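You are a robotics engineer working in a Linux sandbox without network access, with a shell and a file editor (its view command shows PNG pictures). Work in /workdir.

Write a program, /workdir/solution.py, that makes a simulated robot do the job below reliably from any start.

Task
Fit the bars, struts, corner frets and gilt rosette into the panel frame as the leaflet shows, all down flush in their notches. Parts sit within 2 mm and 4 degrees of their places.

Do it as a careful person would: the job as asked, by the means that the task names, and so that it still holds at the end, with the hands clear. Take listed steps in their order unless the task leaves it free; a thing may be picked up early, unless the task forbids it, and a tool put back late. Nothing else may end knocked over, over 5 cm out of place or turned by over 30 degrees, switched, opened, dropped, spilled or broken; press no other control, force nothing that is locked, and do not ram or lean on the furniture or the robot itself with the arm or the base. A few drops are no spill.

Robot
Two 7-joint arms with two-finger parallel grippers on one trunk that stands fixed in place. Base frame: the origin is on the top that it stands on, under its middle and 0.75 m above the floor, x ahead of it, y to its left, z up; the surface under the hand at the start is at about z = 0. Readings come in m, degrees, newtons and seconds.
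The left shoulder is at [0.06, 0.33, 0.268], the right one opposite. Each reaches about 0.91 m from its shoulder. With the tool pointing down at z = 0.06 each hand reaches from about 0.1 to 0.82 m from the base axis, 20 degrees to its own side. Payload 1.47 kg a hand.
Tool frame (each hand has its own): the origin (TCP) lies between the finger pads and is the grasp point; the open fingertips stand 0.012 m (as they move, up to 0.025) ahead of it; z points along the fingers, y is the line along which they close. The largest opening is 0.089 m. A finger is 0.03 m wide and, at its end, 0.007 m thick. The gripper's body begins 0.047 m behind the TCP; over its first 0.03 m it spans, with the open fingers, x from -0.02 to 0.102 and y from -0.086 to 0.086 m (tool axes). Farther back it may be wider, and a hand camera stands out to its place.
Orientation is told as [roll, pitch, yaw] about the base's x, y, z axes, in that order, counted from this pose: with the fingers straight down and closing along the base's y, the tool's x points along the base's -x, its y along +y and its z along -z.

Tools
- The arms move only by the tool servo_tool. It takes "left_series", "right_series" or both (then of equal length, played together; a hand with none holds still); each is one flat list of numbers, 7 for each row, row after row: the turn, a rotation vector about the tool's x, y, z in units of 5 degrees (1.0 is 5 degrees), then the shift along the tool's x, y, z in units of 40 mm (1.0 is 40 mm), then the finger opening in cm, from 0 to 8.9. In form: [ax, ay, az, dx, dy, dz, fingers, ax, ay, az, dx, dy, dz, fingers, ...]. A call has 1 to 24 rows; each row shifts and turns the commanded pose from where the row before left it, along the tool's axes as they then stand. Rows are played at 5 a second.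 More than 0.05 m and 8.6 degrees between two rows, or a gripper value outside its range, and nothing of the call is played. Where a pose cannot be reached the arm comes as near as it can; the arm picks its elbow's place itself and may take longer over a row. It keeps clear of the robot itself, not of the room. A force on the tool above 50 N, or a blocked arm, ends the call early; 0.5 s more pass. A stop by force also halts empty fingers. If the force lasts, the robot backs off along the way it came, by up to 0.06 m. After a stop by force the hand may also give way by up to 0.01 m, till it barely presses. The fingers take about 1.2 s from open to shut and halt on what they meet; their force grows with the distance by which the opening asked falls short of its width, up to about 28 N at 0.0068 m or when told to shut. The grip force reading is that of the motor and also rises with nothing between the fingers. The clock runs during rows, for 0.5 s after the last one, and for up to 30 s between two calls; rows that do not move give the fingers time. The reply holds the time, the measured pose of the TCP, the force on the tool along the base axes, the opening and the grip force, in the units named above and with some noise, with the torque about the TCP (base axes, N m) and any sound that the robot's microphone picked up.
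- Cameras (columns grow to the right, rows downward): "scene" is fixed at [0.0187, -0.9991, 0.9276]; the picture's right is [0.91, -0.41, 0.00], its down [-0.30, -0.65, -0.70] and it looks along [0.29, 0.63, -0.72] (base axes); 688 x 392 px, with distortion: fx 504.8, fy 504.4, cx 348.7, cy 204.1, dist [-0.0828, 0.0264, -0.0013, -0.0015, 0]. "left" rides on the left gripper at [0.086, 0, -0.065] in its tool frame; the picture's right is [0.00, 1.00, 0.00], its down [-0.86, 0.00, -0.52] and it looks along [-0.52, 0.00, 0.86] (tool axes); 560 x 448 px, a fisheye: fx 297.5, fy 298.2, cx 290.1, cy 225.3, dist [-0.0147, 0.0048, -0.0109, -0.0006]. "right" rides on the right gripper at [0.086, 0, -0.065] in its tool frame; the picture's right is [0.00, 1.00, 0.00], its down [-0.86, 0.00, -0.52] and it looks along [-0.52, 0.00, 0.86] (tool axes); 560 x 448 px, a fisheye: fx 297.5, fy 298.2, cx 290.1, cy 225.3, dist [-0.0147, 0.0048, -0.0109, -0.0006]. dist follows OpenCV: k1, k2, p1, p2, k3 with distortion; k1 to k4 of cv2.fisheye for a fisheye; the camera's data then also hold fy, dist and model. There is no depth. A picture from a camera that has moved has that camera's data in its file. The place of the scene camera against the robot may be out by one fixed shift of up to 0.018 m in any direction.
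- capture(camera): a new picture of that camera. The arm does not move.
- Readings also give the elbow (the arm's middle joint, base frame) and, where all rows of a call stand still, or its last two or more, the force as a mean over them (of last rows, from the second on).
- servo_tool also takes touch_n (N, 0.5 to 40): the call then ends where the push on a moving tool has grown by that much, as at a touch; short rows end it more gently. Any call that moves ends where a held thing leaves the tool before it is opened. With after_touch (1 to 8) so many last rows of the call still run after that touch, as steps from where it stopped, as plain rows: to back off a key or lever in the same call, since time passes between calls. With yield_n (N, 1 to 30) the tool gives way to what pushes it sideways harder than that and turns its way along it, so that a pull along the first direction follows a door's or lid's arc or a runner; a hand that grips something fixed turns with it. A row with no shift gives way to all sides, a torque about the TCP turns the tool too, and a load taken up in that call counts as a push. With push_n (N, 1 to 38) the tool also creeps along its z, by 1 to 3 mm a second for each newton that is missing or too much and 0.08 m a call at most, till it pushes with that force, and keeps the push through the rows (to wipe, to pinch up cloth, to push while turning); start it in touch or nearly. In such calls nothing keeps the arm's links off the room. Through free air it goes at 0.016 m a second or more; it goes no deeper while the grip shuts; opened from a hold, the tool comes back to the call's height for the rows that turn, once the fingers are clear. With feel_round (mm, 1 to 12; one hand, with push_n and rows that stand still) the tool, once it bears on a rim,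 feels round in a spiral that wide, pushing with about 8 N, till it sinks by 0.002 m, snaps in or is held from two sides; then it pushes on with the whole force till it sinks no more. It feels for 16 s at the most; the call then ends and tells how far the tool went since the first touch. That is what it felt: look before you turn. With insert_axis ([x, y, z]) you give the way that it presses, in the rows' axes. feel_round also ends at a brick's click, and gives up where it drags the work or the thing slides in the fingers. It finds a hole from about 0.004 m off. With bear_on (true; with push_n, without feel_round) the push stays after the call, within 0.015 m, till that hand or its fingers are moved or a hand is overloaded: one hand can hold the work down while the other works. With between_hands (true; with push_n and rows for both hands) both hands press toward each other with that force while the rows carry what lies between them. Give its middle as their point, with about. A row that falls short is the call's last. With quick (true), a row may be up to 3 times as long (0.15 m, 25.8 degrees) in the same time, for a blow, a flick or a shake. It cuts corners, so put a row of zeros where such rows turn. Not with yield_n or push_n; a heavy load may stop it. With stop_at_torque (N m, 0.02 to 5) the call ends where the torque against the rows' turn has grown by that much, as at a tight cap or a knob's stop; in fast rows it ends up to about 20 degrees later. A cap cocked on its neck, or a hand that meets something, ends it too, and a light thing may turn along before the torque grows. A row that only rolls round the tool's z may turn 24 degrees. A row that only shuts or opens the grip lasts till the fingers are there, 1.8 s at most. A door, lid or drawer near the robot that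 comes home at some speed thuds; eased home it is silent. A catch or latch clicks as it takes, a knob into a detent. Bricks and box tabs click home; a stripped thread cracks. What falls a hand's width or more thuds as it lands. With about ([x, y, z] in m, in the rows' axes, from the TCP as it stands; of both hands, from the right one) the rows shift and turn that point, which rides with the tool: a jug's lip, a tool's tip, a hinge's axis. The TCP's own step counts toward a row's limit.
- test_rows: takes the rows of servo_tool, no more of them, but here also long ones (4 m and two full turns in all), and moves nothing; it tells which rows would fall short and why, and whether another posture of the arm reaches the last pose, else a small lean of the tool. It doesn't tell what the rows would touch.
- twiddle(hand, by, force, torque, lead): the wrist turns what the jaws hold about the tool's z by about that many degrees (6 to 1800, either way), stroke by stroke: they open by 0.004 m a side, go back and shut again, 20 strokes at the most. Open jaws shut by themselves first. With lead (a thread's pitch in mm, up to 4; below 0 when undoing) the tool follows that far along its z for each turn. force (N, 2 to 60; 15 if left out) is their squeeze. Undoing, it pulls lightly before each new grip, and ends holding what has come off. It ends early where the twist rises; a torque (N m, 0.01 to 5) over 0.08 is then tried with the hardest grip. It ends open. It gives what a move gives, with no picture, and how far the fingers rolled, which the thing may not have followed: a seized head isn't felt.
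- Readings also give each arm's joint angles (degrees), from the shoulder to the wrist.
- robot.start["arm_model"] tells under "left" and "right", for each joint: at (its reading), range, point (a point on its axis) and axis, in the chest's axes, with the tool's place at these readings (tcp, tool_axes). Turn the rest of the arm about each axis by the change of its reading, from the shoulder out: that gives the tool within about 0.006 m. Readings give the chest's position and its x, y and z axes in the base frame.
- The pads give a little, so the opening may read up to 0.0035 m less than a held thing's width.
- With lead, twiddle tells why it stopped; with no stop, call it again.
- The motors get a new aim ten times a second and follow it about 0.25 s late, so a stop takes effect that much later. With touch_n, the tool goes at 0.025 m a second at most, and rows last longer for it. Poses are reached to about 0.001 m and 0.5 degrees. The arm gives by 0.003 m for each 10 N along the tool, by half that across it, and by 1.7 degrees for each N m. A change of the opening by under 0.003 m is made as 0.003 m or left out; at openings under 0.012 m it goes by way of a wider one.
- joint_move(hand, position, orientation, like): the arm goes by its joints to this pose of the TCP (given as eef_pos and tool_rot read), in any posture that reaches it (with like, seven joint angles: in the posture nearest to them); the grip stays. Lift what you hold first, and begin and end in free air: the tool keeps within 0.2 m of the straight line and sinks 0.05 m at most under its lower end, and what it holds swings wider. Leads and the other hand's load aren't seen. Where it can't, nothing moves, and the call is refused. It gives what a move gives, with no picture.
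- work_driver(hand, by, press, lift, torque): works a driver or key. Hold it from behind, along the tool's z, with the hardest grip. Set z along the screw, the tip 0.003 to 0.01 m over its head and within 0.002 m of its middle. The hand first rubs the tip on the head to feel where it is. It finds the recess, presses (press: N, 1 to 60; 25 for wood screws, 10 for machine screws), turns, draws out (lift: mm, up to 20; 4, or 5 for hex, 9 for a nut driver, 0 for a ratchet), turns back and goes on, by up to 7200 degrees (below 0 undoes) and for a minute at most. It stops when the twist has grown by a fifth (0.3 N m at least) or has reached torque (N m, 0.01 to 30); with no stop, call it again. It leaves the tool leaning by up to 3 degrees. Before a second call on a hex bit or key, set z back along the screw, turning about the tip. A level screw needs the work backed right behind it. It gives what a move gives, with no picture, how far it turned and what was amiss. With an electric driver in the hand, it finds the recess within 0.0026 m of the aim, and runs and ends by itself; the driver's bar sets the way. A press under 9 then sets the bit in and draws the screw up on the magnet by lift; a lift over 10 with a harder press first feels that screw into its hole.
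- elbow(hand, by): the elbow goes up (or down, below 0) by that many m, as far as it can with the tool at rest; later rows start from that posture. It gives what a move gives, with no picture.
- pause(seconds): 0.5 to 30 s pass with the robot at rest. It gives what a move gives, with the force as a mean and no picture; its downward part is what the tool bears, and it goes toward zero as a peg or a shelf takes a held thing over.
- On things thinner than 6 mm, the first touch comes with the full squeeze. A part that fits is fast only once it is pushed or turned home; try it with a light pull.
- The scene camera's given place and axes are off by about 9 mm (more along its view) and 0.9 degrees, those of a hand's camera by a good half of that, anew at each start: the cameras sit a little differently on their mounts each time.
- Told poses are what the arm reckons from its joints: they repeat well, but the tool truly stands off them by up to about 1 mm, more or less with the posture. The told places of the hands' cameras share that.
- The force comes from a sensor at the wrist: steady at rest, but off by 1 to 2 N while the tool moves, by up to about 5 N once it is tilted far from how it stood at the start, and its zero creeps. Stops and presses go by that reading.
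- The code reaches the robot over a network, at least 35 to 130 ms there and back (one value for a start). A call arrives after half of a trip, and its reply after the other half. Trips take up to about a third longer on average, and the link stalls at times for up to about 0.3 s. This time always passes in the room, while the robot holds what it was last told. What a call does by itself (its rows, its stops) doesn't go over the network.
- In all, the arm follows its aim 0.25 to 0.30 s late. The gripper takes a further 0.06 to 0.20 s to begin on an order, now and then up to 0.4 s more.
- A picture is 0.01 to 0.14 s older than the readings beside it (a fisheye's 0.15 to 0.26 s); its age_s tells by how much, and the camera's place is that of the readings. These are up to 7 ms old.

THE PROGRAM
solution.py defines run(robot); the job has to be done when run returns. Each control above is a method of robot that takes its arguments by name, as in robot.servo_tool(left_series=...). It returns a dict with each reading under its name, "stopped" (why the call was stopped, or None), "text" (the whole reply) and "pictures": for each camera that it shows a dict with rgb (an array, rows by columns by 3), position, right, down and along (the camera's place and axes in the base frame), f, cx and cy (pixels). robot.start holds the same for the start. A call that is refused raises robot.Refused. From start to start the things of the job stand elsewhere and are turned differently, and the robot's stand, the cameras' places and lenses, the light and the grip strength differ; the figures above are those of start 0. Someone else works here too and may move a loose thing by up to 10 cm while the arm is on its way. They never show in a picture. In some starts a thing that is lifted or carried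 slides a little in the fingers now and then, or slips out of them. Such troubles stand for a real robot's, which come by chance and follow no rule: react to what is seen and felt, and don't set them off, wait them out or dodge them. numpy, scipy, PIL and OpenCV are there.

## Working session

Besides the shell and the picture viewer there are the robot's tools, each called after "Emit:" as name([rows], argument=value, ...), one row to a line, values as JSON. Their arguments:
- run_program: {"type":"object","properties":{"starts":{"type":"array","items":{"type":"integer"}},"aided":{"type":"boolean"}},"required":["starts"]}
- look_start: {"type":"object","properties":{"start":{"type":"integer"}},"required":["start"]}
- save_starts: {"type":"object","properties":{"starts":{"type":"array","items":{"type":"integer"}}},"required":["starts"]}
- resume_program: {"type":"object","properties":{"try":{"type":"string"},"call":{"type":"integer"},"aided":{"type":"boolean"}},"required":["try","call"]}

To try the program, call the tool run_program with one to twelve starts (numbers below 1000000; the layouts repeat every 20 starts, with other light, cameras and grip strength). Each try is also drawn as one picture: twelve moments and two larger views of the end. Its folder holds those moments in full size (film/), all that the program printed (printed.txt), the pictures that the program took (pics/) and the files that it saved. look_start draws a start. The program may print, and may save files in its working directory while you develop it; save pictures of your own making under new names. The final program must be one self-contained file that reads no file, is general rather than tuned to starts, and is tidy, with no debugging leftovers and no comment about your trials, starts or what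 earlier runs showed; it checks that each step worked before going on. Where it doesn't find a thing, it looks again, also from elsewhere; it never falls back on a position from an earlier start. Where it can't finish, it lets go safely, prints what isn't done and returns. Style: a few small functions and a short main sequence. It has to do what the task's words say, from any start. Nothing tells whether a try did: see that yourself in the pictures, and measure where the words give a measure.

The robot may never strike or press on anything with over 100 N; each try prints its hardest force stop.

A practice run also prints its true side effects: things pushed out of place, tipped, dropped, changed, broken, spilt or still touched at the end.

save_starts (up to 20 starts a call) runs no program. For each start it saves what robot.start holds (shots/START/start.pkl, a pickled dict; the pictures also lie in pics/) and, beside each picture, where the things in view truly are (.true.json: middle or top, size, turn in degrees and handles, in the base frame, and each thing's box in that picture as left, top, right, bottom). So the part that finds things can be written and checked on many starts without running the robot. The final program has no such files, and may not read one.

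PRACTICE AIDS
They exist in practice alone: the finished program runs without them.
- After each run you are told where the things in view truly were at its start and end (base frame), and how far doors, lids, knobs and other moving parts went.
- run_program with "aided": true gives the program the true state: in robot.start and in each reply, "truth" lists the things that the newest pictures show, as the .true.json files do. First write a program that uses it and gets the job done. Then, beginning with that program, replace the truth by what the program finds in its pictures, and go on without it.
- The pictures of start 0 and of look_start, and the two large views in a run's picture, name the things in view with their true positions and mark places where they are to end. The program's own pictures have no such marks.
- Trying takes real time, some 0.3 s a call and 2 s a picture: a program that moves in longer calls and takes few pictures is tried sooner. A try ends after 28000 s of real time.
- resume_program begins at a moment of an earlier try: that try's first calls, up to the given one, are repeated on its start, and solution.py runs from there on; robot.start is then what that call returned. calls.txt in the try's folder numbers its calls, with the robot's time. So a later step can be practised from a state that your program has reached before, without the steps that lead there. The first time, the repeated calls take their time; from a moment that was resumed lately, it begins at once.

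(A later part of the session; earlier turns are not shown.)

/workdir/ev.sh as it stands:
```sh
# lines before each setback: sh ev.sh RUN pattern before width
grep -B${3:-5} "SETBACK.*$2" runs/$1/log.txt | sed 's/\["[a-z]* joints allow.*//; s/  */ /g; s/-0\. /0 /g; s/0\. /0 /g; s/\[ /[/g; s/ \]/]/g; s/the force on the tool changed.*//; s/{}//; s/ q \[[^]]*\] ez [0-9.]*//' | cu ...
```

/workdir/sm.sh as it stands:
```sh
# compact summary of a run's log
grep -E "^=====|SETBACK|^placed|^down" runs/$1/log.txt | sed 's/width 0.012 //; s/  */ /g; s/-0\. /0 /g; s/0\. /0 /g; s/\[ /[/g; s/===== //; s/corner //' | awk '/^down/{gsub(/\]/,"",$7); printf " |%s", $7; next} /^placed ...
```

```bash
cd /workdir; cat src/f_job.py src/z_debug.txt
```

```text
# ---------------------------------------------------------------- looking round

CLEAR = 0.08
FRAME_VIEWS = [(-100, 0.16, 20), (0, 0.12, 5), (75, 0.1, 5), (45, 0.07, 0), (-45, 0.07, 0)]
SIDE_VIEWS = [(0, 0.2, -90, 10), (0, 0.2, 0, 15), (0.03, 0.3, 0, 10), (-0.03, 0.3, 50, 15), (0, 0.25, 90, 10), (0.05, 0.27, 125, 15)]


class Work:
    """The hand at work and what it knows: the board, the frame, and the seated and the loose parts."""

    def __init__(self, robot):
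        self.hand, self.other = Hand(robot, "right"), Hand(robot, "left")
        self.board = self.frame = self.paper = self.held = None
        self.seated, self.loose, self.tried, self.surveyed, self.setbacks = [], [], [], False, 0

    def things(self):
        return [Part(FRAME, self.frame)] + [Part(shape, self.frame @ T) for shape, T in self.seated] + self.loose

    def free_places(self, shape):
        return [place for place in shape.places if not any(place is T for _, T in self.seated)]

    def missing(self):
        return [shape for shape in ORDER for _ in self.free_places(shape)]

    def change_hands(self):
        self.hand.park()
        self.hand, self.other, self.surveyed = self.other, self.hand, False


def study_frame(work):
    """Find the frame, and on it the true place of the hand's camera; gives the views of it."""
    hand = work.hand
    hand.rise(0.12)
    hand.untangle()
    hand.opening = WIDE
    for y, frame in ((0, work.frame), (0, None), (0.15 * hand.side, None)):
        hand.travel(tool_pose((0.4, y, 0.28), 180 + 55 * hand.side, 28))
        views = [hand.look()]
        frame = spot_frame(views[0]) if frame is None else frame
        if frame is None:
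            continue
        for yaw, height, pitch in FRAME_VIEWS:
            hand.travel(frame @ spin(180 + hand.side * yaw) @ tool_pose((0.035, 0, height), 0, pitch))
            views.append(hand.look())
        frame, mount = fit_mount(views, PAPER, frame, hand.mount, (30, 18, 11, 7, 4), work.seated)
        frame, mount = fit_mount(views, FRAME, frame, mount, (4, 3, 2, 1.5), work.seated)
        seated = [(shape, frame @ T) for shape, T in work.seated]
        log('calibrate', hand.name, mount[:3] * 1e3, frame[:3, 3] * 1e3, rotvec(frame) / DEG, [round(float(support([v], FRAME, frame, seated)[0]), 2) for v in views])
        for v in views: shot('frame', v, [Part(FRAME, frame)] + [Part(*p) for p in seated])
        if min(support([view], FRAME, frame, seated)[0] for view in views) > 0.42:
            work.frame, work.paper, hand.mount = frame, paper_colour(views[1], frame), mount
            work.board = frame if work.board is None else work.board
            return views
    raise Setback("the frame is not to be seen")


def sits_flush(work, views, shape, place):
    """Whether the edges of a part down in that place show nearly as well as those of the frame."""
    others = [(s, work.frame @ T) for s, T in work.seated if T is not place]
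    usual = support(views, FRAME, work.frame, others)[0]
    others.append((FRAME, work.frame))
    seen = fit(views, shape, work.frame @ place, [0.7 * MM, 0.7 * MM, 0.3 * MM, 1e-5, 1e-5, 0.5 * DEG], (4, 3, 2), others)
    noted = any(T is place for _, T in work.seated)
    log('   flush', noted, shape.name, (inv(work.frame @ place) @ seen)[:3, 3] * 1e3, 'ratio', support(views, shape, seen, others)[0] / usual)
    return support(views, shape, seen, others)[0] > (0.7 if noted else 0.83) * usual


def inspect(work):
    """Look at the panel from all round and note the places in which a part sits flush; gives the views."""
    views = study_frame(work)
    work.seated = [(shape, T) for shape in ORDER for T in shape.places if sits_flush(work, views[1:], shape, T)]
    return views


def survey(work):
    """Find the loose parts on the frame and on this hand's side of it, each time from slightly other places."""
    hand, views = work.hand, inspect(work)
    for x, y, yaw, pitch in SIDE_VIEWS:
        x, y = (x, y * hand.side) + RANDOM.uniform(-0.01, 0.01, 2) * min(work.setbacks, 3)
        hand.travel(work.board @ tool_pose((x, y, 0.17), 180 + yaw * hand.side, pitch))
        views.append(hand.look())
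    find_loose(work, views)
    work.surveyed = True
    for v in views[6:]: shot('survey', v, work.loose)


# ---------------------------------------------------------------- picking and placing

def carry(work, target):
    """Take the held part over a target pose, with its underside just clear of all that lies about."""
    hand, (shape, held) = work.hand, work.held
    height = max(apply(T, thing.skin)[:, 2].max() for thing, T in work.things()) + 0.012
    for go, T in ((hand.move, hand.aim @ held), (hand.travel, target)):
        go(raised(T, height - apply(T, shape.skin)[:, 2].min()) @ inv(held), pace=0.03)


def pick(work, grasp):
    """Look at the part again from close by, and take hold of it."""
    hand, part = work.hand, grasp.part
    work.tried.append(part.T @ grasp.tool)
    hand.rise(CLEAR)
    hand.untangle()
    hand.opening = grasp.opening
    hand.travel(raised(part.T @ grasp.tool @ pose(-UP * 0.03), 0.035))
    view = hand.look()
    others = [thing for thing in work.things() if thing is not part]
    seen, edges, count = refined([view], part, others, part.T[2, 2] > 0.999)
    log('pick', part.shape.name, 'moved', (seen.T - part.T)[:3, 3] * 1e3, rotvec(seen.T @ inv(part.T)) / DEG, edges, count, firmness([view], *seen, others))
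    shot('pick', view, [seen])
    if edges < 0.42:
        raise Setback(f"the {part.shape.name} is not where it was")
    hand.move(seen.T @ grasp.tool @ pose(-UP * 0.03))
    if hand.feel(seen.T @ grasp.tool, 5):
        raise Setback("the fingers met something")
    gap = hand.fingers(0)
    work.loose = [thing for thing in work.loose if thing is not part]
    work.held = Part(part.shape, inv(hand.tool) @ seen.T)
    if not -5 * MM < gap - grasp.width < 3 * MM:
        work.held = None
        hand.fingers(grasp.opening)
        raise Setback(f"the fingers missed the {part.shape.name}")


def let_go(work, spare):
    hand = work.hand
    hand.fingers(min(float(hand.read("finger_gap")) + spare, WIDE))
    work.held = None
    hand.move(hand.aim @ pose(-UP * 0.02), pace=0.01)


def set_down(work, target):
    """Put the held part on the board."""
    hand, (shape, held) = work.hand, work.held
    carry(work, target)
    hand.feel(raised(target, -6 * MM) @ inv(held), 4)
    log('set down', (hand.tool @ held - target)[:3, 3] * 1e3)
    rolls_off = shape in STICKS and target[2, 2] < 0.5
    let_go(work, 25 * MM if rolls_off else 7 * MM)
    work.loose.append(Part(shape, target))
    work.surveyed &= not rolls_off


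def shove(work, first, last):
    """Push a loose part along with the shut fingertips."""
    hand, work.surveyed = work.hand, False
    work.tried.append(first)
    hand.rise(CLEAR)
    hand.opening = 0
    hand.travel(raised(first, 0.06))
    if not hand.feel(first, 4):
        hand.feel(last, 3)


def sight(work):
    """Measure the frame and the part in the fingers in one picture; the frame's known height corrects the camera."""
    view, (shape, held) = work.hand.look(), work.held
    others = [(s, work.frame @ T) for s, T in work.seated] + [(shape, view.tool @ held)]
    seen = fit([view], FRAME, work.frame, [2 * MM, 2 * MM, MM, 0.1 * DEG, 0.1 * DEG, DEG], (8, 5, 3, 2, 1.5), others)
    frame = levelled(seen, FRAME_HEIGHT)
    view.T = frame @ inv(seen) @ view.T
    sigma = [2 * MM, 0.7 * MM, 0.4 * MM, 0.5 * DEG, 1.5 * DEG, 0.5 * DEG]
    T = fit([view], shape, view.tool @ held, sigma, (8, 5, 3, 2, 2), axes=view.tool[:3, :3])
    new = inv(view.tool) @ T
    log('held', (new - held)[:3, 3] * 1e3, rotvec(new @ inv(held)) / DEG, *support([view], shape, T), 'frame', (seen - work.frame)[:3, 3] * 1e3, rotvec(seen @ inv(work.frame)) / DEG, support([view], FRAME, frame, others)[0])
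    shot('held', view, [Part(shape, T), Part(FRAME, frame)])
    shift, turn = gap_between(view.tool @ held, T)
    if shift > 2.5 * MM or turn > 2.5 * DEG or support([view], shape, T)[0] < 0.38:
        raise Setback(f"the {shape.name} has slid in the fingers")
    if support([view], FRAME, frame, others)[0] < 0.42:
        raise Setback("the frame is not where it was")
    work.held, work.frame = Part(shape, inv(view.tool) @ T), frame


def rub(hand, seat, radius):
    """Slide the held part round in a small circle while it bears down; where it sinks, its seat is there."""
    row, height = np.arange(1, 21), (hand.tool - seat)[2, 3]
    out, angle = radius * np.minimum(np.minimum(row, 20 - row) / 2, 1), row * 30 * DEG
    depth = height - np.minimum(1 + 0.12 * row, 3) * MM
    hand.play(list(pose(np.c_[out * np.cos(angle), out * np.sin(angle), depth]) @ seat))
    sunk = hand.read("ft_force")[2] < 3
    log('   rubbed', (inv(seat) @ hand.tool)[:3, 3] * 1e3, 'cmd', depth[-1] * 1e3, hand.read("ft_force"))
    return pose((hand.tool - hand.aim)[:3, 3] * [sunk, sunk, 0]) @ seat


def let_in(work, spot, lift):
    """Lower the held part into its notches until it is lift above its seat, rubbing it round where it catches.

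    A part that is well in is never drawn up again, as it could take its neighbours along.
    """
    hand = work.hand
    for _ in range(3):
        hand.move(raised(work.frame @ spot, 0.023) @ inv(work.held.T), pace=0.01)
        sight(work)
        seat = work.frame @ spot @ inv(work.held.T)
        hand.move(raised(seat, 0.021))
        for radius in (0, 1.2, 1.6, 2):
            seat = rub(hand, seat, radius * MM) if radius else seat
            hand.feel(raised(seat, lift - 1.5 * MM), 4, pace=0.003)
            log('down', 'lift', lift * 1e3, 'at', (inv(work.frame @ spot) @ hand.tool @ work.held.T)[:3, 3] * 1e3)
            height = (hand.tool - seat)[2, 3]
            if height < max(lift + 1.4 * MM, 2.5 * MM):
                return
        if height < 6 * MM:
            return
    raise Setback(f"the {work.held.shape.name} does not go in")


def press(hand, top, radius):
    """Push on a spot with the shut fingertips, rubbing it round if need be; tells whether it goes down flush."""
    flush = tool_pose(top + UP * fingertip(0), lean_and_yaw(hand.aim)[1] / DEG)
    hand.move(raised(flush, 0.024))
    hand.feel(raised(flush, -5 * MM), 8)
    if radius and (hand.tool - flush)[2, 3] > 2 * MM:
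        rub(hand, flush, radius)
        hand.feel(raised(flush, -5 * MM), 8)
    height = (hand.tool - flush)[2, 3]
    log('pressed', height * 1e3)
    hand.move(raised(flush, 0.024))
    return abs(height) < 1.5 * MM


def press_home(hand, shape, T):
    """Press a part down into its place T, again and again if it sticks; tells whether it is then flush."""
    hand.rise(0.062)
    hand.fingers(0)
    flush = any(all([press(hand, top, radius * MM) for top in apply(T, shape.tops)]) for radius in (0, 0, 1.5, 2.5, 0))
    hand.rise(CLEAR)
    return flush


def seat(work, grasp):
    """Fit the held part into its place, press it home and check it by touch and by sight."""
    shape, spot = grasp.part.shape, inv(work.frame) @ grasp.target
    place = min(work.free_places(shape), key=lambda T: norm((T - spot)[:3, 3]))
    carry(work, grasp.target)
    sight(work)
    let_in(work, spot, grasp.lift)
    let_go(work, 7 * MM)
    flush = press_home(work.hand, shape, work.frame @ spot)
    view = work.hand.look()
    seen, edges, _ = refined([view], Part(shape, work.frame @ spot), work.things(), True)
    log('placed', 'flush', flush, (inv(work.frame @ spot) @ seen.T)[:3, 3] * 1e3, rotvec(inv(work.frame @ spot) @ seen.T) / DEG, edges)
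    shot('placed', view, [seen])
    if not flush or edges < 0.42:
        raise Setback(f"the {shape.name} does not sit flush")
    work.seated, work.setbacks = work.seated + [(shape, place)], 0


def put_aside(work):
    """After a setback, set down whatever is still in the fingers."""
    hand, (shape, held) = work.hand, work.held
    if hand.fingers(0) < 5 * MM:
        work.held = None
        return
    lying = hand.aim @ held
    spots = free_spots(work, shape, [np.eye(4)]) or [raised(lying, 0.021 - lying[2, 3])]
    set_down(work, min(spots, key=lambda T: strain(work, T @ inv(held)) + gap_between(T, lying)[1]))


# ---------------------------------------------------------------- the job

def advance(work):
    """Do the next thing that the job needs."""
    if work.held:
        return put_aside(work)
    if not work.surveyed:
        return survey(work)
    shape = work.missing()[0]
    grasp, to_seat = plan_next(work, shape)
    if grasp.part is None:
        push = plan_shove(work, shape)
        if push:
            log('===== SHOVE', shape.name, push[0][:3, 3] * 1e3, push[1][:3, 3] * 1e3)
            return shove(work, *push)
        work.change_hands()
        raise Setback(f"the {work.other.name} hand finds no {shape.name} to take")
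    log('=====', grasp.part.shape.name, 'seat' if to_seat else 'SHIFT', 'cost', grasp.cost, 'width', grasp.width, 'open', grasp.opening, 'lift', grasp.lift, 'tips', (grasp.tool @ pose(UP * fingertip(grasp.width)))[:3, 3] * 1e3, grasp.tool[:3, 2], 'at', grasp.part.T[:3, 3] * 1e3, grasp.part.T[2, :3], 't', work.hand.reading['clock'])
    pick(work, grasp)
    if to_seat:
        seat(work, grasp)
    else:
        set_down(work, grasp.target)
    if not work.missing():
        work.surveyed = False
        inspect(work)


def attempt(work, step):
    """Run a step; after a setback the hand has to look round again."""
    try:
        step(work)
    except (Setback, work.hand.robot.Refused) as trouble:
        print(f"Looking again: {trouble}.")
        log('SETBACK', trouble, work.hand.reading['clock'])
        work.setbacks, work.surveyed = work.setbacks + 1, False


def run(robot):
    work = Work(robot)
    attempt(work, Work.change_hands)
    for _ in range(80):
        if work.missing() and work.setbacks < 8:
            attempt(work, advance)
    if work.held:
        attempt(work, put_aside)
    attempt(work, Work.change_hands)
    print("Not fitted:", ", ".join(shape.name for shape in work.missing()) or "nothing")


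np.set_printoptions(precision=2, suppress=True, linewidth=400)
_LOG, _N = open('log.txt', 'w'), [0]


def log(*a):
    print(*[round(float(x), 3) if isinstance(x, (float, np.floating)) else x for x in a], file=_LOG, flush=True)


def shot(tag, view, items):
    import pickle
    _N[0] += 1
    log('   shot', _N[0], tag)
    pickle.dump(dict(lens=view.lens, tool=view.tool, opening=view.opening, T=view.T, items=[(p.shape.name, p.T) for p in items]), open(f's{_N[0]:03d}_{tag}.pkl', 'wb'))
```

```bash
cd /workdir; for d in runs/02[2-7]*; do echo $d $(ls $d | wc -l) $(ls $d | grep -v '^s[0-9]' | tr '\n' ' '); done; df -h . | tail -1; cat exp9.txt; cat exp10.txt; nproc; free -g
```

```text
runs/022_start89 136 calls.txt film.png log.txt printed.txt solution.py
runs/023_start100 115 calls.txt film.png log.txt printed.txt solution.py
runs/023_start101 87 calls.txt film.png log.txt printed.txt solution.py
runs/023_start102 104 calls.txt film.png log.txt printed.txt solution.py
runs/023_start103 103 calls.txt film.png log.txt printed.txt solution.py
runs/023_start104 87 calls.txt film.png log.txt printed.txt solution.py
runs/023_start105 87 calls.txt film.png log.txt printed.txt solution.py
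runs/023_start107 102 calls.txt film.png log.txt printed.txt solution.py
runs/023_start95 87 calls.txt film.png log.txt printed.txt solution.py
runs/023_start96 87 calls.txt film.png log.txt printed.txt solution.py
runs/023_start97 87 calls.txt film.png log.txt printed.txt solution.py
runs/023_start98 87 calls.txt film.png log.txt printed.txt solution.py
runs/023_start99 90 calls.txt film.png log.txt printed.txt solution.py
runs/024_start5 114 calls.txt film.png log.txt printed.txt solution.py
runs/025_start15 241 calls.txt film.png log.txt printed.txt solution.py
runs/025_start16 285 calls.txt film.png log.txt printed.txt solution.py
runs/025_start17 223 calls.txt film.png log.txt printed.txt solution.py
runs/025_start4 259 calls.txt film.png log.txt printed.txt solution.py
runs/025_start5 219 calls.txt film.png log.txt printed.txt solution.py
runs/025_start9 221 calls.txt film.png log.txt printed.txt solution.py
runs/026_start5 11 calls.txt film.png log.txt printed.txt solution.py
runs/027_start1 0
runs/027_start10 0
runs/027_start11 0
runs/027_start16 0
runs/027_start17 0
runs/027_start5 0
/dev/vda        252G  6.4G   75G   8% /


# ---- staged drops (test only)
_carry, _DROPS = carry, {}
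def carry(work, target):
    hand, (shape, held) = work.hand, work.held
    rng = _DROPS.setdefault('rng', np.random.default_rng(int(abs(work.frame[0, 3]) * 1e7) % 100000))
    key = (shape.name, len(work.seated))
    to_frame = norm((target - work.frame)[:2, 3]) < 0.15
    if to_frame and key not in _DROPS:
        _DROPS[key] = 1
        if rng.random() < (P_BAR if shape in BARS else P_SMALL):
            height = max(apply(T, thing.skin)[:, 2].max() for thing, T in work.things()) + 0.012
            T = hand.aim @ held
            hand.move(raised(T, height - apply(T, shape.skin)[:, 2].min()) @ inv(held), pace=0.03)
            way = hand.way(raised(target, height - apply(target, shape.skin)[:, 2].min()) @ inv(held), 0.01, True)
            k = rng.uniform(0.35, 1.0)
            hand.move(way[int(k * (len(way) - 1))], 0.03, True)
            log('===== DROP', shape.name, round(k, 2), (inv(work.frame) @ hand.aim @ held)[:3, 3] * 1e3, rotvec(inv(work.frame) @ hand.aim @ held) / DEG)
            hand.fingers(hand.read('finger_gap') + 0.008)
            hand.fingers(0.0) if False else None
            work.held = None
            raise Setback('staged drop')
    return _carry(work, target)
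P_BAR, P_SMALL = 0.0, 0.75


def run(robot):
    work = Work(robot)
    work.change_hands()
    study_frame(work)
    hand = work.hand
    for opening in (0.023, 0.0):
        hand.opening = opening
        for d in (6, 8, 9, 10, 11, 12, 13, 14, 15, 16, 18, 21):
            goal = work.frame @ tool_pose((0, 0.1282 + opening / 2 + d * MM, -0.010 + fingertip(opening)), 180)
            hand.travel(raised(goal, 0.025))
            hit = hand.feel(goal, 2.5)
            tip = apply(inv(work.frame) @ hand.tool, UP[None] * fingertip(opening))[0]
            print(opening, d, hit, 'tip below rim', round(9 - tip[2] * 1e3, 1), 'wall to inner face', round((tip[1] - 0.1282 - float(hand.read('finger_gap')) / 2) * 1e3, 1))
            hand.move(raised(hand.aim, 0.025 - (hand.aim - goal)[2, 3]))
    hand.park()
2
               total        used        free      shared  buff/cache   available
Mem:               3           0           3           0           0           3
Swap:              0           0           0
```

```bash
cd /workdir; cp solution.py good_027.py; sync; for s in 102 103 107; do echo "## $s"; sh sm.sh 023_start$s; echo; done
```

```text
## 102
notched bar seat cost 0.387 open 0.024 lift 0.0 tips [21. 0 -5.] [0 0 -1.] at [398.36 259.87 21. ] [0 0 1.] t 58.2 |3.77 |0.45 => True
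notched bar seat cost 0.502 open 0.024 lift 0.0 tips [21. 0 -5.] [0 0 -1.] at [398.38 159.58 21. ] [0 0 1.] t 107.2 |2.36 => True
bridging bar seat cost 0.53 open 0.024 lift 0.0 tips [15. 0 -5.] [0 0 -1.] at [350.83 218.88 21. ] [0 0 1.] t 138.2 |6.63 |-0.24 => True
bridging bar seat cost 0.65 open 0.024 lift 0.0 tips [15. 0 -5.] [0 0 -1.] at [408.61 309.84 21. ] [0 0 1.] t 173.1 |6.4 |0.01 => True
SETBACK the left hand finds no strut to take 8.2
strut seat cost 0.289 open 0.024 lift 0.0 tips [0 0 -5.] [0 0 -1.] at [454.76 -285.91 21. ] [0 0 1.] t 260.2 |15.07 |7.47 |-0.13 => True
strut seat cost 2.158 open 0.024 lift 0.0 tips [7. 0 -5.] [0 0 -1.] at [496.74 -206.78 21. ] [0 0 1.] t 306.1 |15.18 |0.27 => True
strut seat cost 5.731 open 0.02 lift 0.0 tips [12.5 0 -5. ] [0 0 -1.] at [492.91 -355.6 21. ] [0 0 1.] t 340.6 |7.35 |0.12 => True
strut seat cost 7.597 open 0.024 lift 0.0 tips [-12.5 0 -5. ] [0 0 -1.] at [486.12 -385.66 21. ] [0 0 1.] t 377.7 |8.51 |0.01 => True
fret seat cost 6.01 open 0.024 lift 0.005 tips [23.5 0 4.5] [0 0 -1.] at [372.88 -200.96 21. ] [0 0 1.] t 413.7 |6.71 |4.29 => True
fret seat cost 6.182 open 0.024 lift 0.005 tips [0 23.5 4.5] [0 0 -1.] at [332.95 -230.83 21. ] [0 0 1.] t 456.2 |4.73 => True
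fret seat cost 6.217 open 0.024 lift 0.005 tips [0 23.5 4.5] [0 0 -1.] at [388.67 -315.9 21. ] [0 0 1.] t 494.3 |7.49 |4.87 => True
fret seat cost 8.545 open 0.024 lift 0.005 tips [23.5 0 4.5] [0 0 -1.] at [274.17 -370.9 21. ] [0 0 1.] t 534.5 |7.13 |6.7 |6.7 |6.8 |6.84 |6.84 |6.98 |6.98 |6.78 |6.93 |6.93 |6.89
SETBACK the fret does not go in 612.8
fret seat cost 6.639 open 0.024 lift 0.005 tips [0 23.5 4.5] [0 0 -1.] at [376.89 -243.46 21. ] [0 0 1.] t 679.7 |8.49 |8.45 |5.33 => True
rosette seat cost 2.404 width 0.037 open 0.049 lift 0.0 tips [0 0 11.] [0 0 -1.] at [297.85 -315.72 21. ] [0 0 1.] t 729.3 |0.11 => True

## 103
notched bar seat cost 0.427 open 0.024 lift 0.0 tips [-21. 0 -5.] [0 0 -1.] at [347.02 158.46 21. ] [0 0 1.] t 51.7 |0.09 => True
notched bar seat cost 0.532 open 0.024 lift 0.0 tips [-21. 0 -5.] [0 0 -1.] at [347.4 58.5 21. ] [0 0 1.] t 98.2 |0.66 => True
bridging bar seat cost 0.523 open 0.024 lift 0.0 tips [15. 0 -5.] [0 0 -1.] at [286.6 125.52 21. ] [0 0 1.] t 127.4 |8.54 |8.42 |2.4 => True
bridging bar seat cost 0.608 open 0.024 lift 0.0 tips [-15. 0 -5.] [0 0 -1.] at [357.45 208.37 21. ] [0 0 1.] t 165.9 |-0.5 => True
SETBACK the left hand finds no strut to take 3.2
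strut seat cost 0.123 open 0.024 lift 0.0 tips [0 0 -5.] [0 0 -1.] at [351.91 -344.7 21. ] [0 0 1.] t 253.7 |15.77 |8.57 |0.07 => True
strut seat cost 0.895 open 0.024 lift 0.0 tips [0 0 -5.] [0 0 -1.] at [416.97 -437.88 21. ] [0 0 1.] t 313.5
SETBACK the strut has slid in the fingers 326.3
strut seat cost 0.299 open 0.024 lift 0.0 tips [0 0 -5.] [0 0 -1.] at [337.25 -348.01 21. ] [0 0 1.] t 385.8 |7.67 |0.07 => True
strut seat cost 0.97 open 0.024 lift 0.0 tips [0 0 -5.] [0 0 -1.] at [443.78 -306.03 21. ] [0 0 1.] t 431.7 |-0.24 => True
strut seat cost 0.994 open 0.024 lift 0.0 tips [0 0 -5.] [0 0 -1.] at [443.85 -355.99 21. ] [0 0 1.] t 459.8 |8.38 |0.08 => True
fret seat cost 6.42 open 0.024 lift 0.005 tips [0 23.5 4.5] [0 0 -1.] at [362.68 -462.75 21. ] [0 0 1.] t 493.7 |7.95 |5.04 => True
fret seat cost 8.476 open 0.024 lift 0.004 tips [27. 0 4.5] [0.21 0 -0.98] at [280.69 -304.66 21. ] [0 0 1.] t 540.2 |7.68 |3.85 => True
fret seat cost 18.023 open 0.024 lift 0.004 tips [0 13.05 6.5 ] [0 -0.58 -0.81] at [364.33 -537.53 10.34] [0.01 0.4 0.92] t 580.1 |17.17 |8.97 |9.07 |8.67 |16.38 |8.78 |8.78 |8.88 |16.83 |8.13 |8.13 |3.78 => True
fret seat cost 28.624 open 0.024 lift 0.001 tips [7.99 0 6.92] [-0.72 0 -0.69] at [531.8 -477.1 10.87] [0.36 0 0.93] t 677.4 |8.3 |-0.03 => True
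rosette seat cost 5.652 width 0.037 open 0.049 lift 0.0 tips [5.8 -5.8 10.1] [0.15 -0.15 -0.98] at [233.97 -421.87 21. ] [0 0 1.] t 722 |0.42 => True

## 107
notched bar seat cost 0.478 open 0.024 lift 0.0 tips [-21. 0 -5.] [0 0 -1.] at [397.92 109.66 21. ] [0 0 1.] t 65.0 |0.1 => True
notched bar seat cost 14.917 open 0.017 lift 0.0 tips [-62. 0 2.5] [0 0 -1.] at [424.22 239.63 21. ] [0 0 1.] t 108.3 |12.12 |4.59 |0.9 => True
bridging bar seat cost 0.512 open 0.024 lift 0.0 tips [15. 0 -5.] [0 0 -1.] at [387.72 159.59 21. ] [0 0 1.] t 153.3 |-0.45 => True
bridging bar seat cost 0.626 open 0.024 lift 0.0 tips [-15. 0 -5.] [0 0 -1.] at [407.67 259.38 21. ] [0 0 1.] t 183.3 |-0.16 => True
SETBACK the left hand finds no strut to take 8.4
strut seat cost 0.22 open 0.024 lift 0.0 tips [0 0 -5.] [0 0 -1.] at [454.36 -260.32 21. ] [0 0 1.] t 267.8 |-0.17 => True
strut seat cost 0.784 open 0.024 lift 0.0 tips [0 0 -5.] [0 0 -1.] at [492.46 -305.3 21. ] [0 0 1.] t 309.4 |7.75 |0.05 => True
strut seat cost 1.201 open 0.024 lift 0.0 tips [0 0 -5.] [0 0 -1.] at [456.31 -429.02 21. ] [0 0 1.] t 344.8 |0.06 => True
strut seat cost 2.779 open 0.024 lift 0.0 tips [0 0 -5.] [0 0 -1.] at [532.17 -360.3 21. ] [0 0 1.] t 375.7 |7.44 |-0.06 => True
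fret seat cost 6.025 open 0.024 lift 0.005 tips [23.5 0 4.5] [0 0 -1.] at [372.54 -250.35 21. ] [0 0 1.] t 414.7 |16.42 |5.57 => True
fret seat cost 6.268 open 0.024 lift 0.005 tips [0 23.5 4.5] [0 0 -1.] at [379.67 -330.19 21. ] [0 0 1.] t 475.3 |4.55 => True
fret seat cost 6.481 open 0.024 lift 0.005 tips [23.5 0 4.5] [0 0 -1.] at [332.52 -280.19 21. ] [0 0 1.] t 517.1 |7.21 |4.95 => True
fret SHIFT cost 12.445 width 0.059 open 0.071 lift 0.0 tips [13.1 13.1 -1.48] [-0.28 -0.28 -0.92] at [312.44 -488.18 11.7 ] [0.27 0.28 
fret seat cost 7.65 open 0.024 lift 0.005 tips [0 23.5 4.5] [0 0 -1.] at [398.22 -303.65 21. ] [0 0 1.] t 582.8
SETBACK the fret is not where it was 591.2
fret SHIFT cost 22.57 open 0.024 lift 0.0 tips [0 11.93 6.83] [0 -0.91 -0.42] at [387.26 -291.41 17.91] [0 1. 0.] t 644.0
fret seat cost 7.307 open 0.024 lift 0.005 tips [0 23.5 4.5] [0 0 -1.] at [386.1 -307.17 21. ] [0 0 1.] t 680.9 |8.31 |5.15 => True
rosette seat cost 6.597 width 0.037 open 0.049 lift 0.0 tips [-0.42 0 13.04] [-0.21 0 -0.98] at [232.66 -318.5 21. ] [0 0 1.] t 734.1 |7.79 |0.19 => True
```

```bash
cd /workdir; sh ev.sh 023_start102 "does not go" 40 220 | head -60
```

```text
 play 20  [490.2 53.7 59.6] err [-0.33 0.54 3.1] [-0.22 -0.16 -0.03] F [-1.3 -0.2 4.2] [0.11 -0.18 -0.06] 0.0118 570.6 
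 rubbed [0.5 0.58 -6.85] cmd 3.767 [-1.3 -0.2 4.2]
 play 1 {'touch_n': 4} [490.2 53.6 59.6] err [-0.33 0.44 3.37] [-0.22 -0.16 -0.03] F [-1.3 -0.2 4.2] [0.11 -0.17 -0.05] 0.0118 571.4 
down lift 5.0 at [-0.25 0.35 6.8]
 play 3  [490.8 53.2 76.3] err [0.27 0.04 0.57] [-0.22 -0.06 -0.03] F [-0.8 -0.8 -0.2] [0.13 -0.12 0] 0.0118 572.6 
held [-0.17 0.16 0.1] [0.05 -0.05 0] 0.807 60 frame [-0.23 -0.32 -0.16] [0.01 0 0.02] 0.554
 shot 72 held
 play 2  [489.7 53. 74.3] err [-0.42 0.29 0.49] [-0.26 -0.12 -0.05] F [-0.8 -0.9 -0.2] [0.13 -0.11 0.01] 0.0118 573.8 
 play 6 {'touch_n': 4} [490.2 52.8 59.7] err [0.08 0.09 3.39] [-0.26 -0.12 -0.05] F [-0.9 -1. 0.3] [0.15 -0.13 0] 0.0118 575.9 stopped in row 6 (right hand): 
down lift 5.0 at [0.13 -0.01 6.84]
 play 20  [490.3 52.8 59.7] err [0.18 0.09 3.] [0.04 -0.01 -0.06] F [-2.6 -3.3 6.1] [0.01 -0.14 -0.04] 0.0118 580.5 
 rubbed [0.01 0.14 -6.89] cmd 3.888 [-2.6 -3.3 6.1]
 play 1 {'touch_n': 4} [490.3 52.8 59.7] err [0.18 0.09 3.39] [0.04 -0.11 -0.06] F [-2.6 -3.3 6.1] [0.01 -0.15 -0.04] 0.0118 581.3 
down lift 5.0 at [0.23 0.14 6.84]
 play 20  [489.8 52.8 59.8] err [-0.32 0.09 3.1] [0.04 -0.01 -0.06] F [-1.2 -2.2 4.2] [-0.02 -0.18 -0.03] 0.0118 585.9 
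 rubbed [0.51 0.14 -6.98] cmd 3.888 [-1.2 -2.2 4.2]
 play 1 {'touch_n': 4} [489.8 52.8 59.8] err [-0.32 0.09 3.49] [0.04 -0.01 -0.06] F [-2. -3.1 5.9] [-0.05 -0.15 -0.04] 0.0118 586.7 
down lift 5.0 at [-0.32 0.14 6.98]
 play 20  [489.8 52.8 59.8] err [-0.32 0.09 3.] [0.14 -0.01 -0.16] F [-1. -1.4 4.5] [0.08 -0.1 -0.04] 0.0118 591.3 
 rubbed [0.51 0.14 -6.98] cmd 3.988 [-1. -1.4 4.5]
 play 1 {'touch_n': 4} [489.8 52.8 59.8] err [-0.32 0.09 3.49] [0.14 -0.01 -0.16] F [-1. -1.2 4.4] [0.07 -0.09 -0.06] 0.0118 592.1 
down lift 5.0 at [-0.31 0.23 6.98]
 play 3  [489.9 52.5 76.5] err [-0.22 -0.21 0.69] [0.14 0.09 -0.06] F [-0.6 -0.8 -0.2] [0.14 -0.1 0] 0.0118 593.3 
held [0.26 -0.08 0.13] [0.04 -0.37 0.04] 0.765 60 frame [-0.65 -0.02 0.39] [0 -0.01 -0.15] 0.575
 shot 73 held
 play 2  [489.8 52.4 74.4] err [-0.32 -0.09 0.63] [0.1 -0.29 0.05] F [-1. -0.7 -0.5] [0.11 -0.15 0] 0.0118 594.5 
 play 6 {'touch_n': 4} [490.7 52.8 59.5] err [0.58 0.31 3.23] [0 0.11 0.05] F [-0.9 -0.8 0.5] [0.09 -0.11 0] 0.0118 596.5 stopped in row 6 (right hand): 
down lift 5.0 at [0.52 0.28 6.78]
 play 20  [489.6 53. 59.7] err [-0.52 0.51 3.2] [-0.2 0.01 0.06] F [-1.9 -2.8 6.3] [-0.04 -0.15 -0.03] 0.0118 601.2 
 rubbed [0.75 0.56 -6.9] cmd 3.728 [-1.9 -2.8 6.3]
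 play 1 {'touch_n': 4} [489.6 53. 59.7] err [-0.52 0.51 3.43] [-0.2 0.01 0.06] F [-1.9 -2.9 6.3] [-0.03 -0.15 -0.04] 0.0118 602.0 
down lift 5.0 at [-0.53 0.39 6.93]
 play 20  [489.6 52.9 59.7] err [-0.52 0.41 3.] [-0.1 0.01 -0.04] F [-1. -1.8 4.5] [0.02 -0.17 -0.07] 0.0118 606.6 
 rubbed [0.75 0.46 -6.9] cmd 3.928 [-1. -1.8 4.5]
 play 1 {'touch_n': 4} [489.6 52.9 59.7] err [-0.52 0.41 3.43] [-0.1 0.01 -0.04] F [-1.1 -1.8 4.5] [0.04 -0.18 -0.07] 0.0118 607.4 
down lift 5.0 at [-0.53 0.38 6.93]
 play 20  [489.5 52.9 59.7] err [-0.62 0.41 3.] [0 -0.09 -0.05] F [-0.6 -0.4 3.7] [0.07 -0.24 -0.03] 0.0118 612.0 
 rubbed [0.85 0.46 -6.9] cmd 3.928 [-0.6 -0.4 3.7]
 play 1 {'touch_n': 4} [489.5 52.9 59.7] err [-0.62 0.41 3.43] [0 -0.09 -0.05] F [-0.5 -0.5 3.6] [0.08 -0.22 -0.04] 0.0118 612.8 
down lift 5.0 at [-0.58 0.43 6.89]
SETBACK the corner fret does not go in 612.8
```

```bash
cd /workdir; cat good_027.py exp9.txt > solution.py
```

```text
(no output)
```

Emit:
run_program(starts=[16,1,10], aided=true)

```text
start 16: the program ran to its end; ended at 2101 s after 1060 calls; force stops 1, the hardest at 50 N; side effects: none; picture: runs/028_start16/film.png
truly, at the start (base frame, m): notched bar middle [0.398, 0.109, 0.021], turned 0.0 degrees; notched bar middle [0.398, 0.209, 0.021], turned 1.0 degrees; bridging bar middle [0.388, 0.159, 0.021], turned -1.0 degrees; bridging bar middle [0.408, 0.259, 0.021], turned 0.0 degrees; short strut middle [0.493, -0.256, 0.021], turned 2.0 degrees; short strut middle [0.493, -0.306, 0.021], turned -2.0 degrees; short strut middle [0.498, -0.338, 0.021], turned -173.0 degrees; short strut middle [0.458, -0.443, 0.021], turned -47.0 degrees; corner fret middle [0.388, -0.266, 0.021], turned -90.0 degrees;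 corner fret middle [0.388, -0.346, 0.021], turned 180.0 degrees; corner fret middle [0.365, -0.44, 0.021], turned -31.0 degrees; corner fret middle [0.296, -0.238, 0.021], turned -18.0 degrees; gilt rosette middle [0.251, -0.379, 0.028], turned 4.0 degrees; lattice panel leaflet middle [0.666, -0.056, 0.133], turned -91.0 degrees; panel frame middle [0.388, -0.076, 0.023], turned -90.0 degrees; green work board middle [0.388, -0.076, 0.006], turned -90.0 degrees
truly, at the end (base frame, m): notched bar middle [0.43, -0.076, 0.025], turned -90.0 degrees; notched bar middle [0.346, -0.076, 0.025], turned -90.0 degrees; bridging bar middle [0.388, -0.034, 0.025], turned 0.0 degrees; bridging bar middle [0.388, -0.118, 0.025], turned 0.0 degrees; short strut middle [0.467, -0.076, 0.025], turned 0.0 degrees; short strut middle [0.309, -0.076, 0.025], turned 1.0 degrees; short strut middle [0.388, 0.003, 0.025], turned -90.0 degrees; short strut middle [0.388, -0.155, 0.025], turned -89.0 degrees; corner fret middle [0.482, -0.17, 0.025], turned -89.0 degrees; corner fret middle [0.294, -0.171, 0.025], turned -180.0 degrees; corner fret middle [0.293, 0.017, 0.025], turned 91.0 degrees; corner fret middle [0.482, 0.019, 0.025], turned 0.0 degrees; gilt rosette middle [0.338, -0.193, 0.05], turned 58.0 degrees; paper cup middle [0.29, -0.62, 0.075], turned -105.0 degrees; sip flap middle [0.388, -0.638, 0.018], turned to 0.0 degrees (shut 0.0, open 184.0); cup lid middle [0.415, -0.645, 0.009], turned -105.0 degrees
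truly, parts that move: sip flap turns from 0 (shut) to 184 (open) degrees: 0 at the start, 0 to 0 on the way, 0 at the end
Looking again: the left hand finds no strut to take.
Looking again: staged drop.
Looking again: staged drop.
Looking again: staged drop.
Looking again: staged drop.
Looking again: staged drop.
Looking again: the fingers met something.
Looking again: staged drop.
Looking again: staged drop.
Looking again: the right hand finds no rosette to take.
Looking again: the left hand finds no rosette to take.
Looking again: the right hand finds no rosette to take.
Looking again: the left hand finds no rosette to take.
Looking again: the right hand finds no rosette to take.
Looking again: the left hand finds no rosette to take.
Looking again: the right hand finds no rosette to take.
Not fitted: rosette

start 1: the program ran to its end; ended at 1033 s after 529 calls; force stops 0; side effects: none; picture: runs/028_start1/film.png
truly, at the start (base frame, m): notched bar middle [0.398, 0.209, 0.021], turned 0.0 degrees; notched bar middle [0.398, 0.309, 0.021], turned 1.0 degrees; bridging bar middle [0.388, 0.259, 0.021], turned -1.0 degrees; bridging bar middle [0.408, 0.359, 0.021], turned 0.0 degrees; short strut middle [0.493, -0.156, 0.021], turned 2.0 degrees; short strut middle [0.493, -0.206, 0.021], turned -2.0 degrees; short strut middle [0.383, -0.308, 0.021], turned 62.0 degrees; short strut middle [0.458, -0.304, 0.021], turned 25.0 degrees; corner fret middle [0.565, -0.343, 0.017], turned 86.0 degrees; corner fret middle [0.388, -0.246, 0.021], turned 180.0 degrees; corner fret middle [0.363, -0.151, 0.021], turned -13.0 degrees; corner fret middle [0.272, -0.159, 0.021], turned -34.0 degrees; gilt rosette middle [0.233, -0.33,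 0.028], turned 46.0 degrees; panel frame middle [0.388, 0.024, 0.023], turned -90.0 degrees; green work board middle [0.388, 0.024, 0.006], turned -90.0 degrees; lattice panel leaflet middle [0.66, 0.01, 0.133], turned -90.0 degrees
truly, at the end (base frame, m): notched bar middle [0.429, 0.024, 0.025], turned -90.0 degrees; notched bar middle [0.346, 0.024, 0.025], turned -90.0 degrees; bridging bar middle [0.388, 0.066, 0.025], turned 0.0 degrees; bridging bar middle [0.388, -0.018, 0.025], turned 0.0 degrees; short strut middle [0.309, 0.024, 0.025], turned 0.0 degrees; short strut middle [0.466, 0.025, 0.025], turned 0.0 degrees; short strut middle [0.388, -0.055, 0.025], turned 90.0 degrees; short strut middle [0.418, -0.044, 0.037], turned 69.0 degrees; corner fret middle [0.566, -0.343, 0.017], turned 86.0 degrees; corner fret middle [0.388, -0.246, 0.021], turned 180.0 degrees; corner fret middle [0.363, -0.151, 0.021], turned -13.0 degrees; corner fret middle [0.272, -0.159, 0.021], turned -34.0 degrees; gilt rosette middle [0.233, -0.33, 0.028], turned 46.0 degrees; paper cup middle [0.29, -0.52, 0.075], turned -105.0 degrees; sip flap middle [0.388, -0.538, 0.018], turned to 0.0 degrees (shut 0.0, open 184.0); cup lid middle [0.415, -0.545, 0.009], turned -105.0 degrees
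truly, parts that move: sip flap turns from 0 (shut) to 184 (open) degrees: 0 at the start, 0 to 0 on the way, 0 at the end
Looking again: the left hand finds no strut to take.
Looking again: staged drop.
Looking again: the right hand finds no strut to take.
Looking again: the left hand finds no strut to take.
Looking again: the right hand finds no strut to take.
Looking again: the left hand finds no strut to take.
Looking again: the right hand finds no strut to take.
Looking again: the left hand finds no strut to take.
Looking again: the right hand finds no strut to take.
Looking again: the left hand finds no strut to take.
Not fitted: strut, corner fret, corner fret, corner fret, corner fret, rosette

start 10: the program ran to its end; ended at 1430 s after 823 calls; force stops 0; side effects: none; picture: runs/028_start10/film.png
truly, at the start (base frame, m): notched bar middle [0.398, 0.159, 0.021], turned 0.0 degrees; notched bar middle [0.398, 0.259, 0.021], turned 1.0 degrees; bridging bar middle [0.388, 0.209, 0.021], turned -1.0 degrees; bridging bar middle [0.408, 0.309, 0.021], turned 0.0 degrees; short strut middle [0.446, -0.186, 0.021], turned -19.0 degrees; short strut middle [0.466, -0.4, 0.021], turned 71.0 degrees; short strut middle [0.485, -0.264, 0.021], turned 73.0 degrees; short strut middle [0.493, -0.356, 0.021], turned -2.0 degrees; corner fret middle [0.388, -0.216, 0.021], turned -90.0 degrees; corner fret middle [0.378, -0.315, 0.021], turned 113.0 degrees; corner fret middle [0.391, -0.429, 0.009], turned 40.0 degrees; corner fret middle [0.231, -0.204, 0.021], turned -119.0 degrees; gilt rosette middle [0.238, -0.344, 0.028], turned 29.0 degrees; panel frame middle [0.388, -0.026, 0.023], turned -90.0 degrees; green work board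 middle [0.388, -0.026, 0.006], turned -90.0 degrees; lattice panel leaflet middle [0.664, -0.054, 0.133], turned -91.0 degrees
truly, at the end (base frame, m): notched bar middle [0.43, -0.026, 0.025], turned -90.0 degrees; notched bar middle [0.346, -0.026, 0.025], turned -90.0 degrees; bridging bar middle [0.388, 0.016, 0.025], turned 0.0 degrees; bridging bar middle [0.388, -0.068, 0.025], turned 0.0 degrees; short strut middle [0.309, -0.025, 0.025], turned 180.0 degrees; short strut middle [0.388, 0.054, 0.025], turned 90.0 degrees; short strut middle [0.388, -0.105, 0.025], turned 90.0 degrees; short strut middle [0.467, -0.026, 0.025], turned 0.0 degrees; corner fret middle [0.294, -0.12, 0.025], turned 180.0 degrees; corner fret middle [0.294, 0.068, 0.025], turned 90.0 degrees; corner fret middle [0.482, 0.069, 0.025], turned 0.0 degrees; corner fret middle [0.384, -0.14, 0.043], turned -65.0 degrees; gilt rosette middle [0.238, -0.344, 0.028], turned 29.0 degrees; paper cup middle [0.29, -0.57, 0.075], turned -105.0 degrees; sip flap middle [0.388, -0.588, 0.018], turned to 0.0 degrees (shut 0.0, open 184.0); cup lid middle [0.415, -0.595, 0.009], turned -105.0 degrees
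truly, parts that move: sip flap turns from 0 (shut) to 184 (open) degrees: 0 at the start, 0 to 0 on the way, 0 at the end
Looking again: the left hand finds no strut to take.
Looking again: staged drop.
Looking again: staged drop.
Looking again: staged drop.
Looking again: staged drop.
Looking again: the right hand finds no corner fret to take.
Looking again: the left hand finds no corner fret to take.
Looking again: the right hand finds no corner fret to take.
Looking again: the left hand finds no corner fret to take.
Looking again: the right hand finds no corner fret to take.
Looking again: the left hand finds no corner fret to take.
Looking again: the right hand finds no corner fret to take.
Looking again: the left hand finds no corner fret to take.
Not fitted: corner fret, rosette
```

```bash
cd /workdir; cp good_027.py solution.py; sync; ls runs | tail -4
```

```text
027_start5
028_start1
028_start10
028_start16
```

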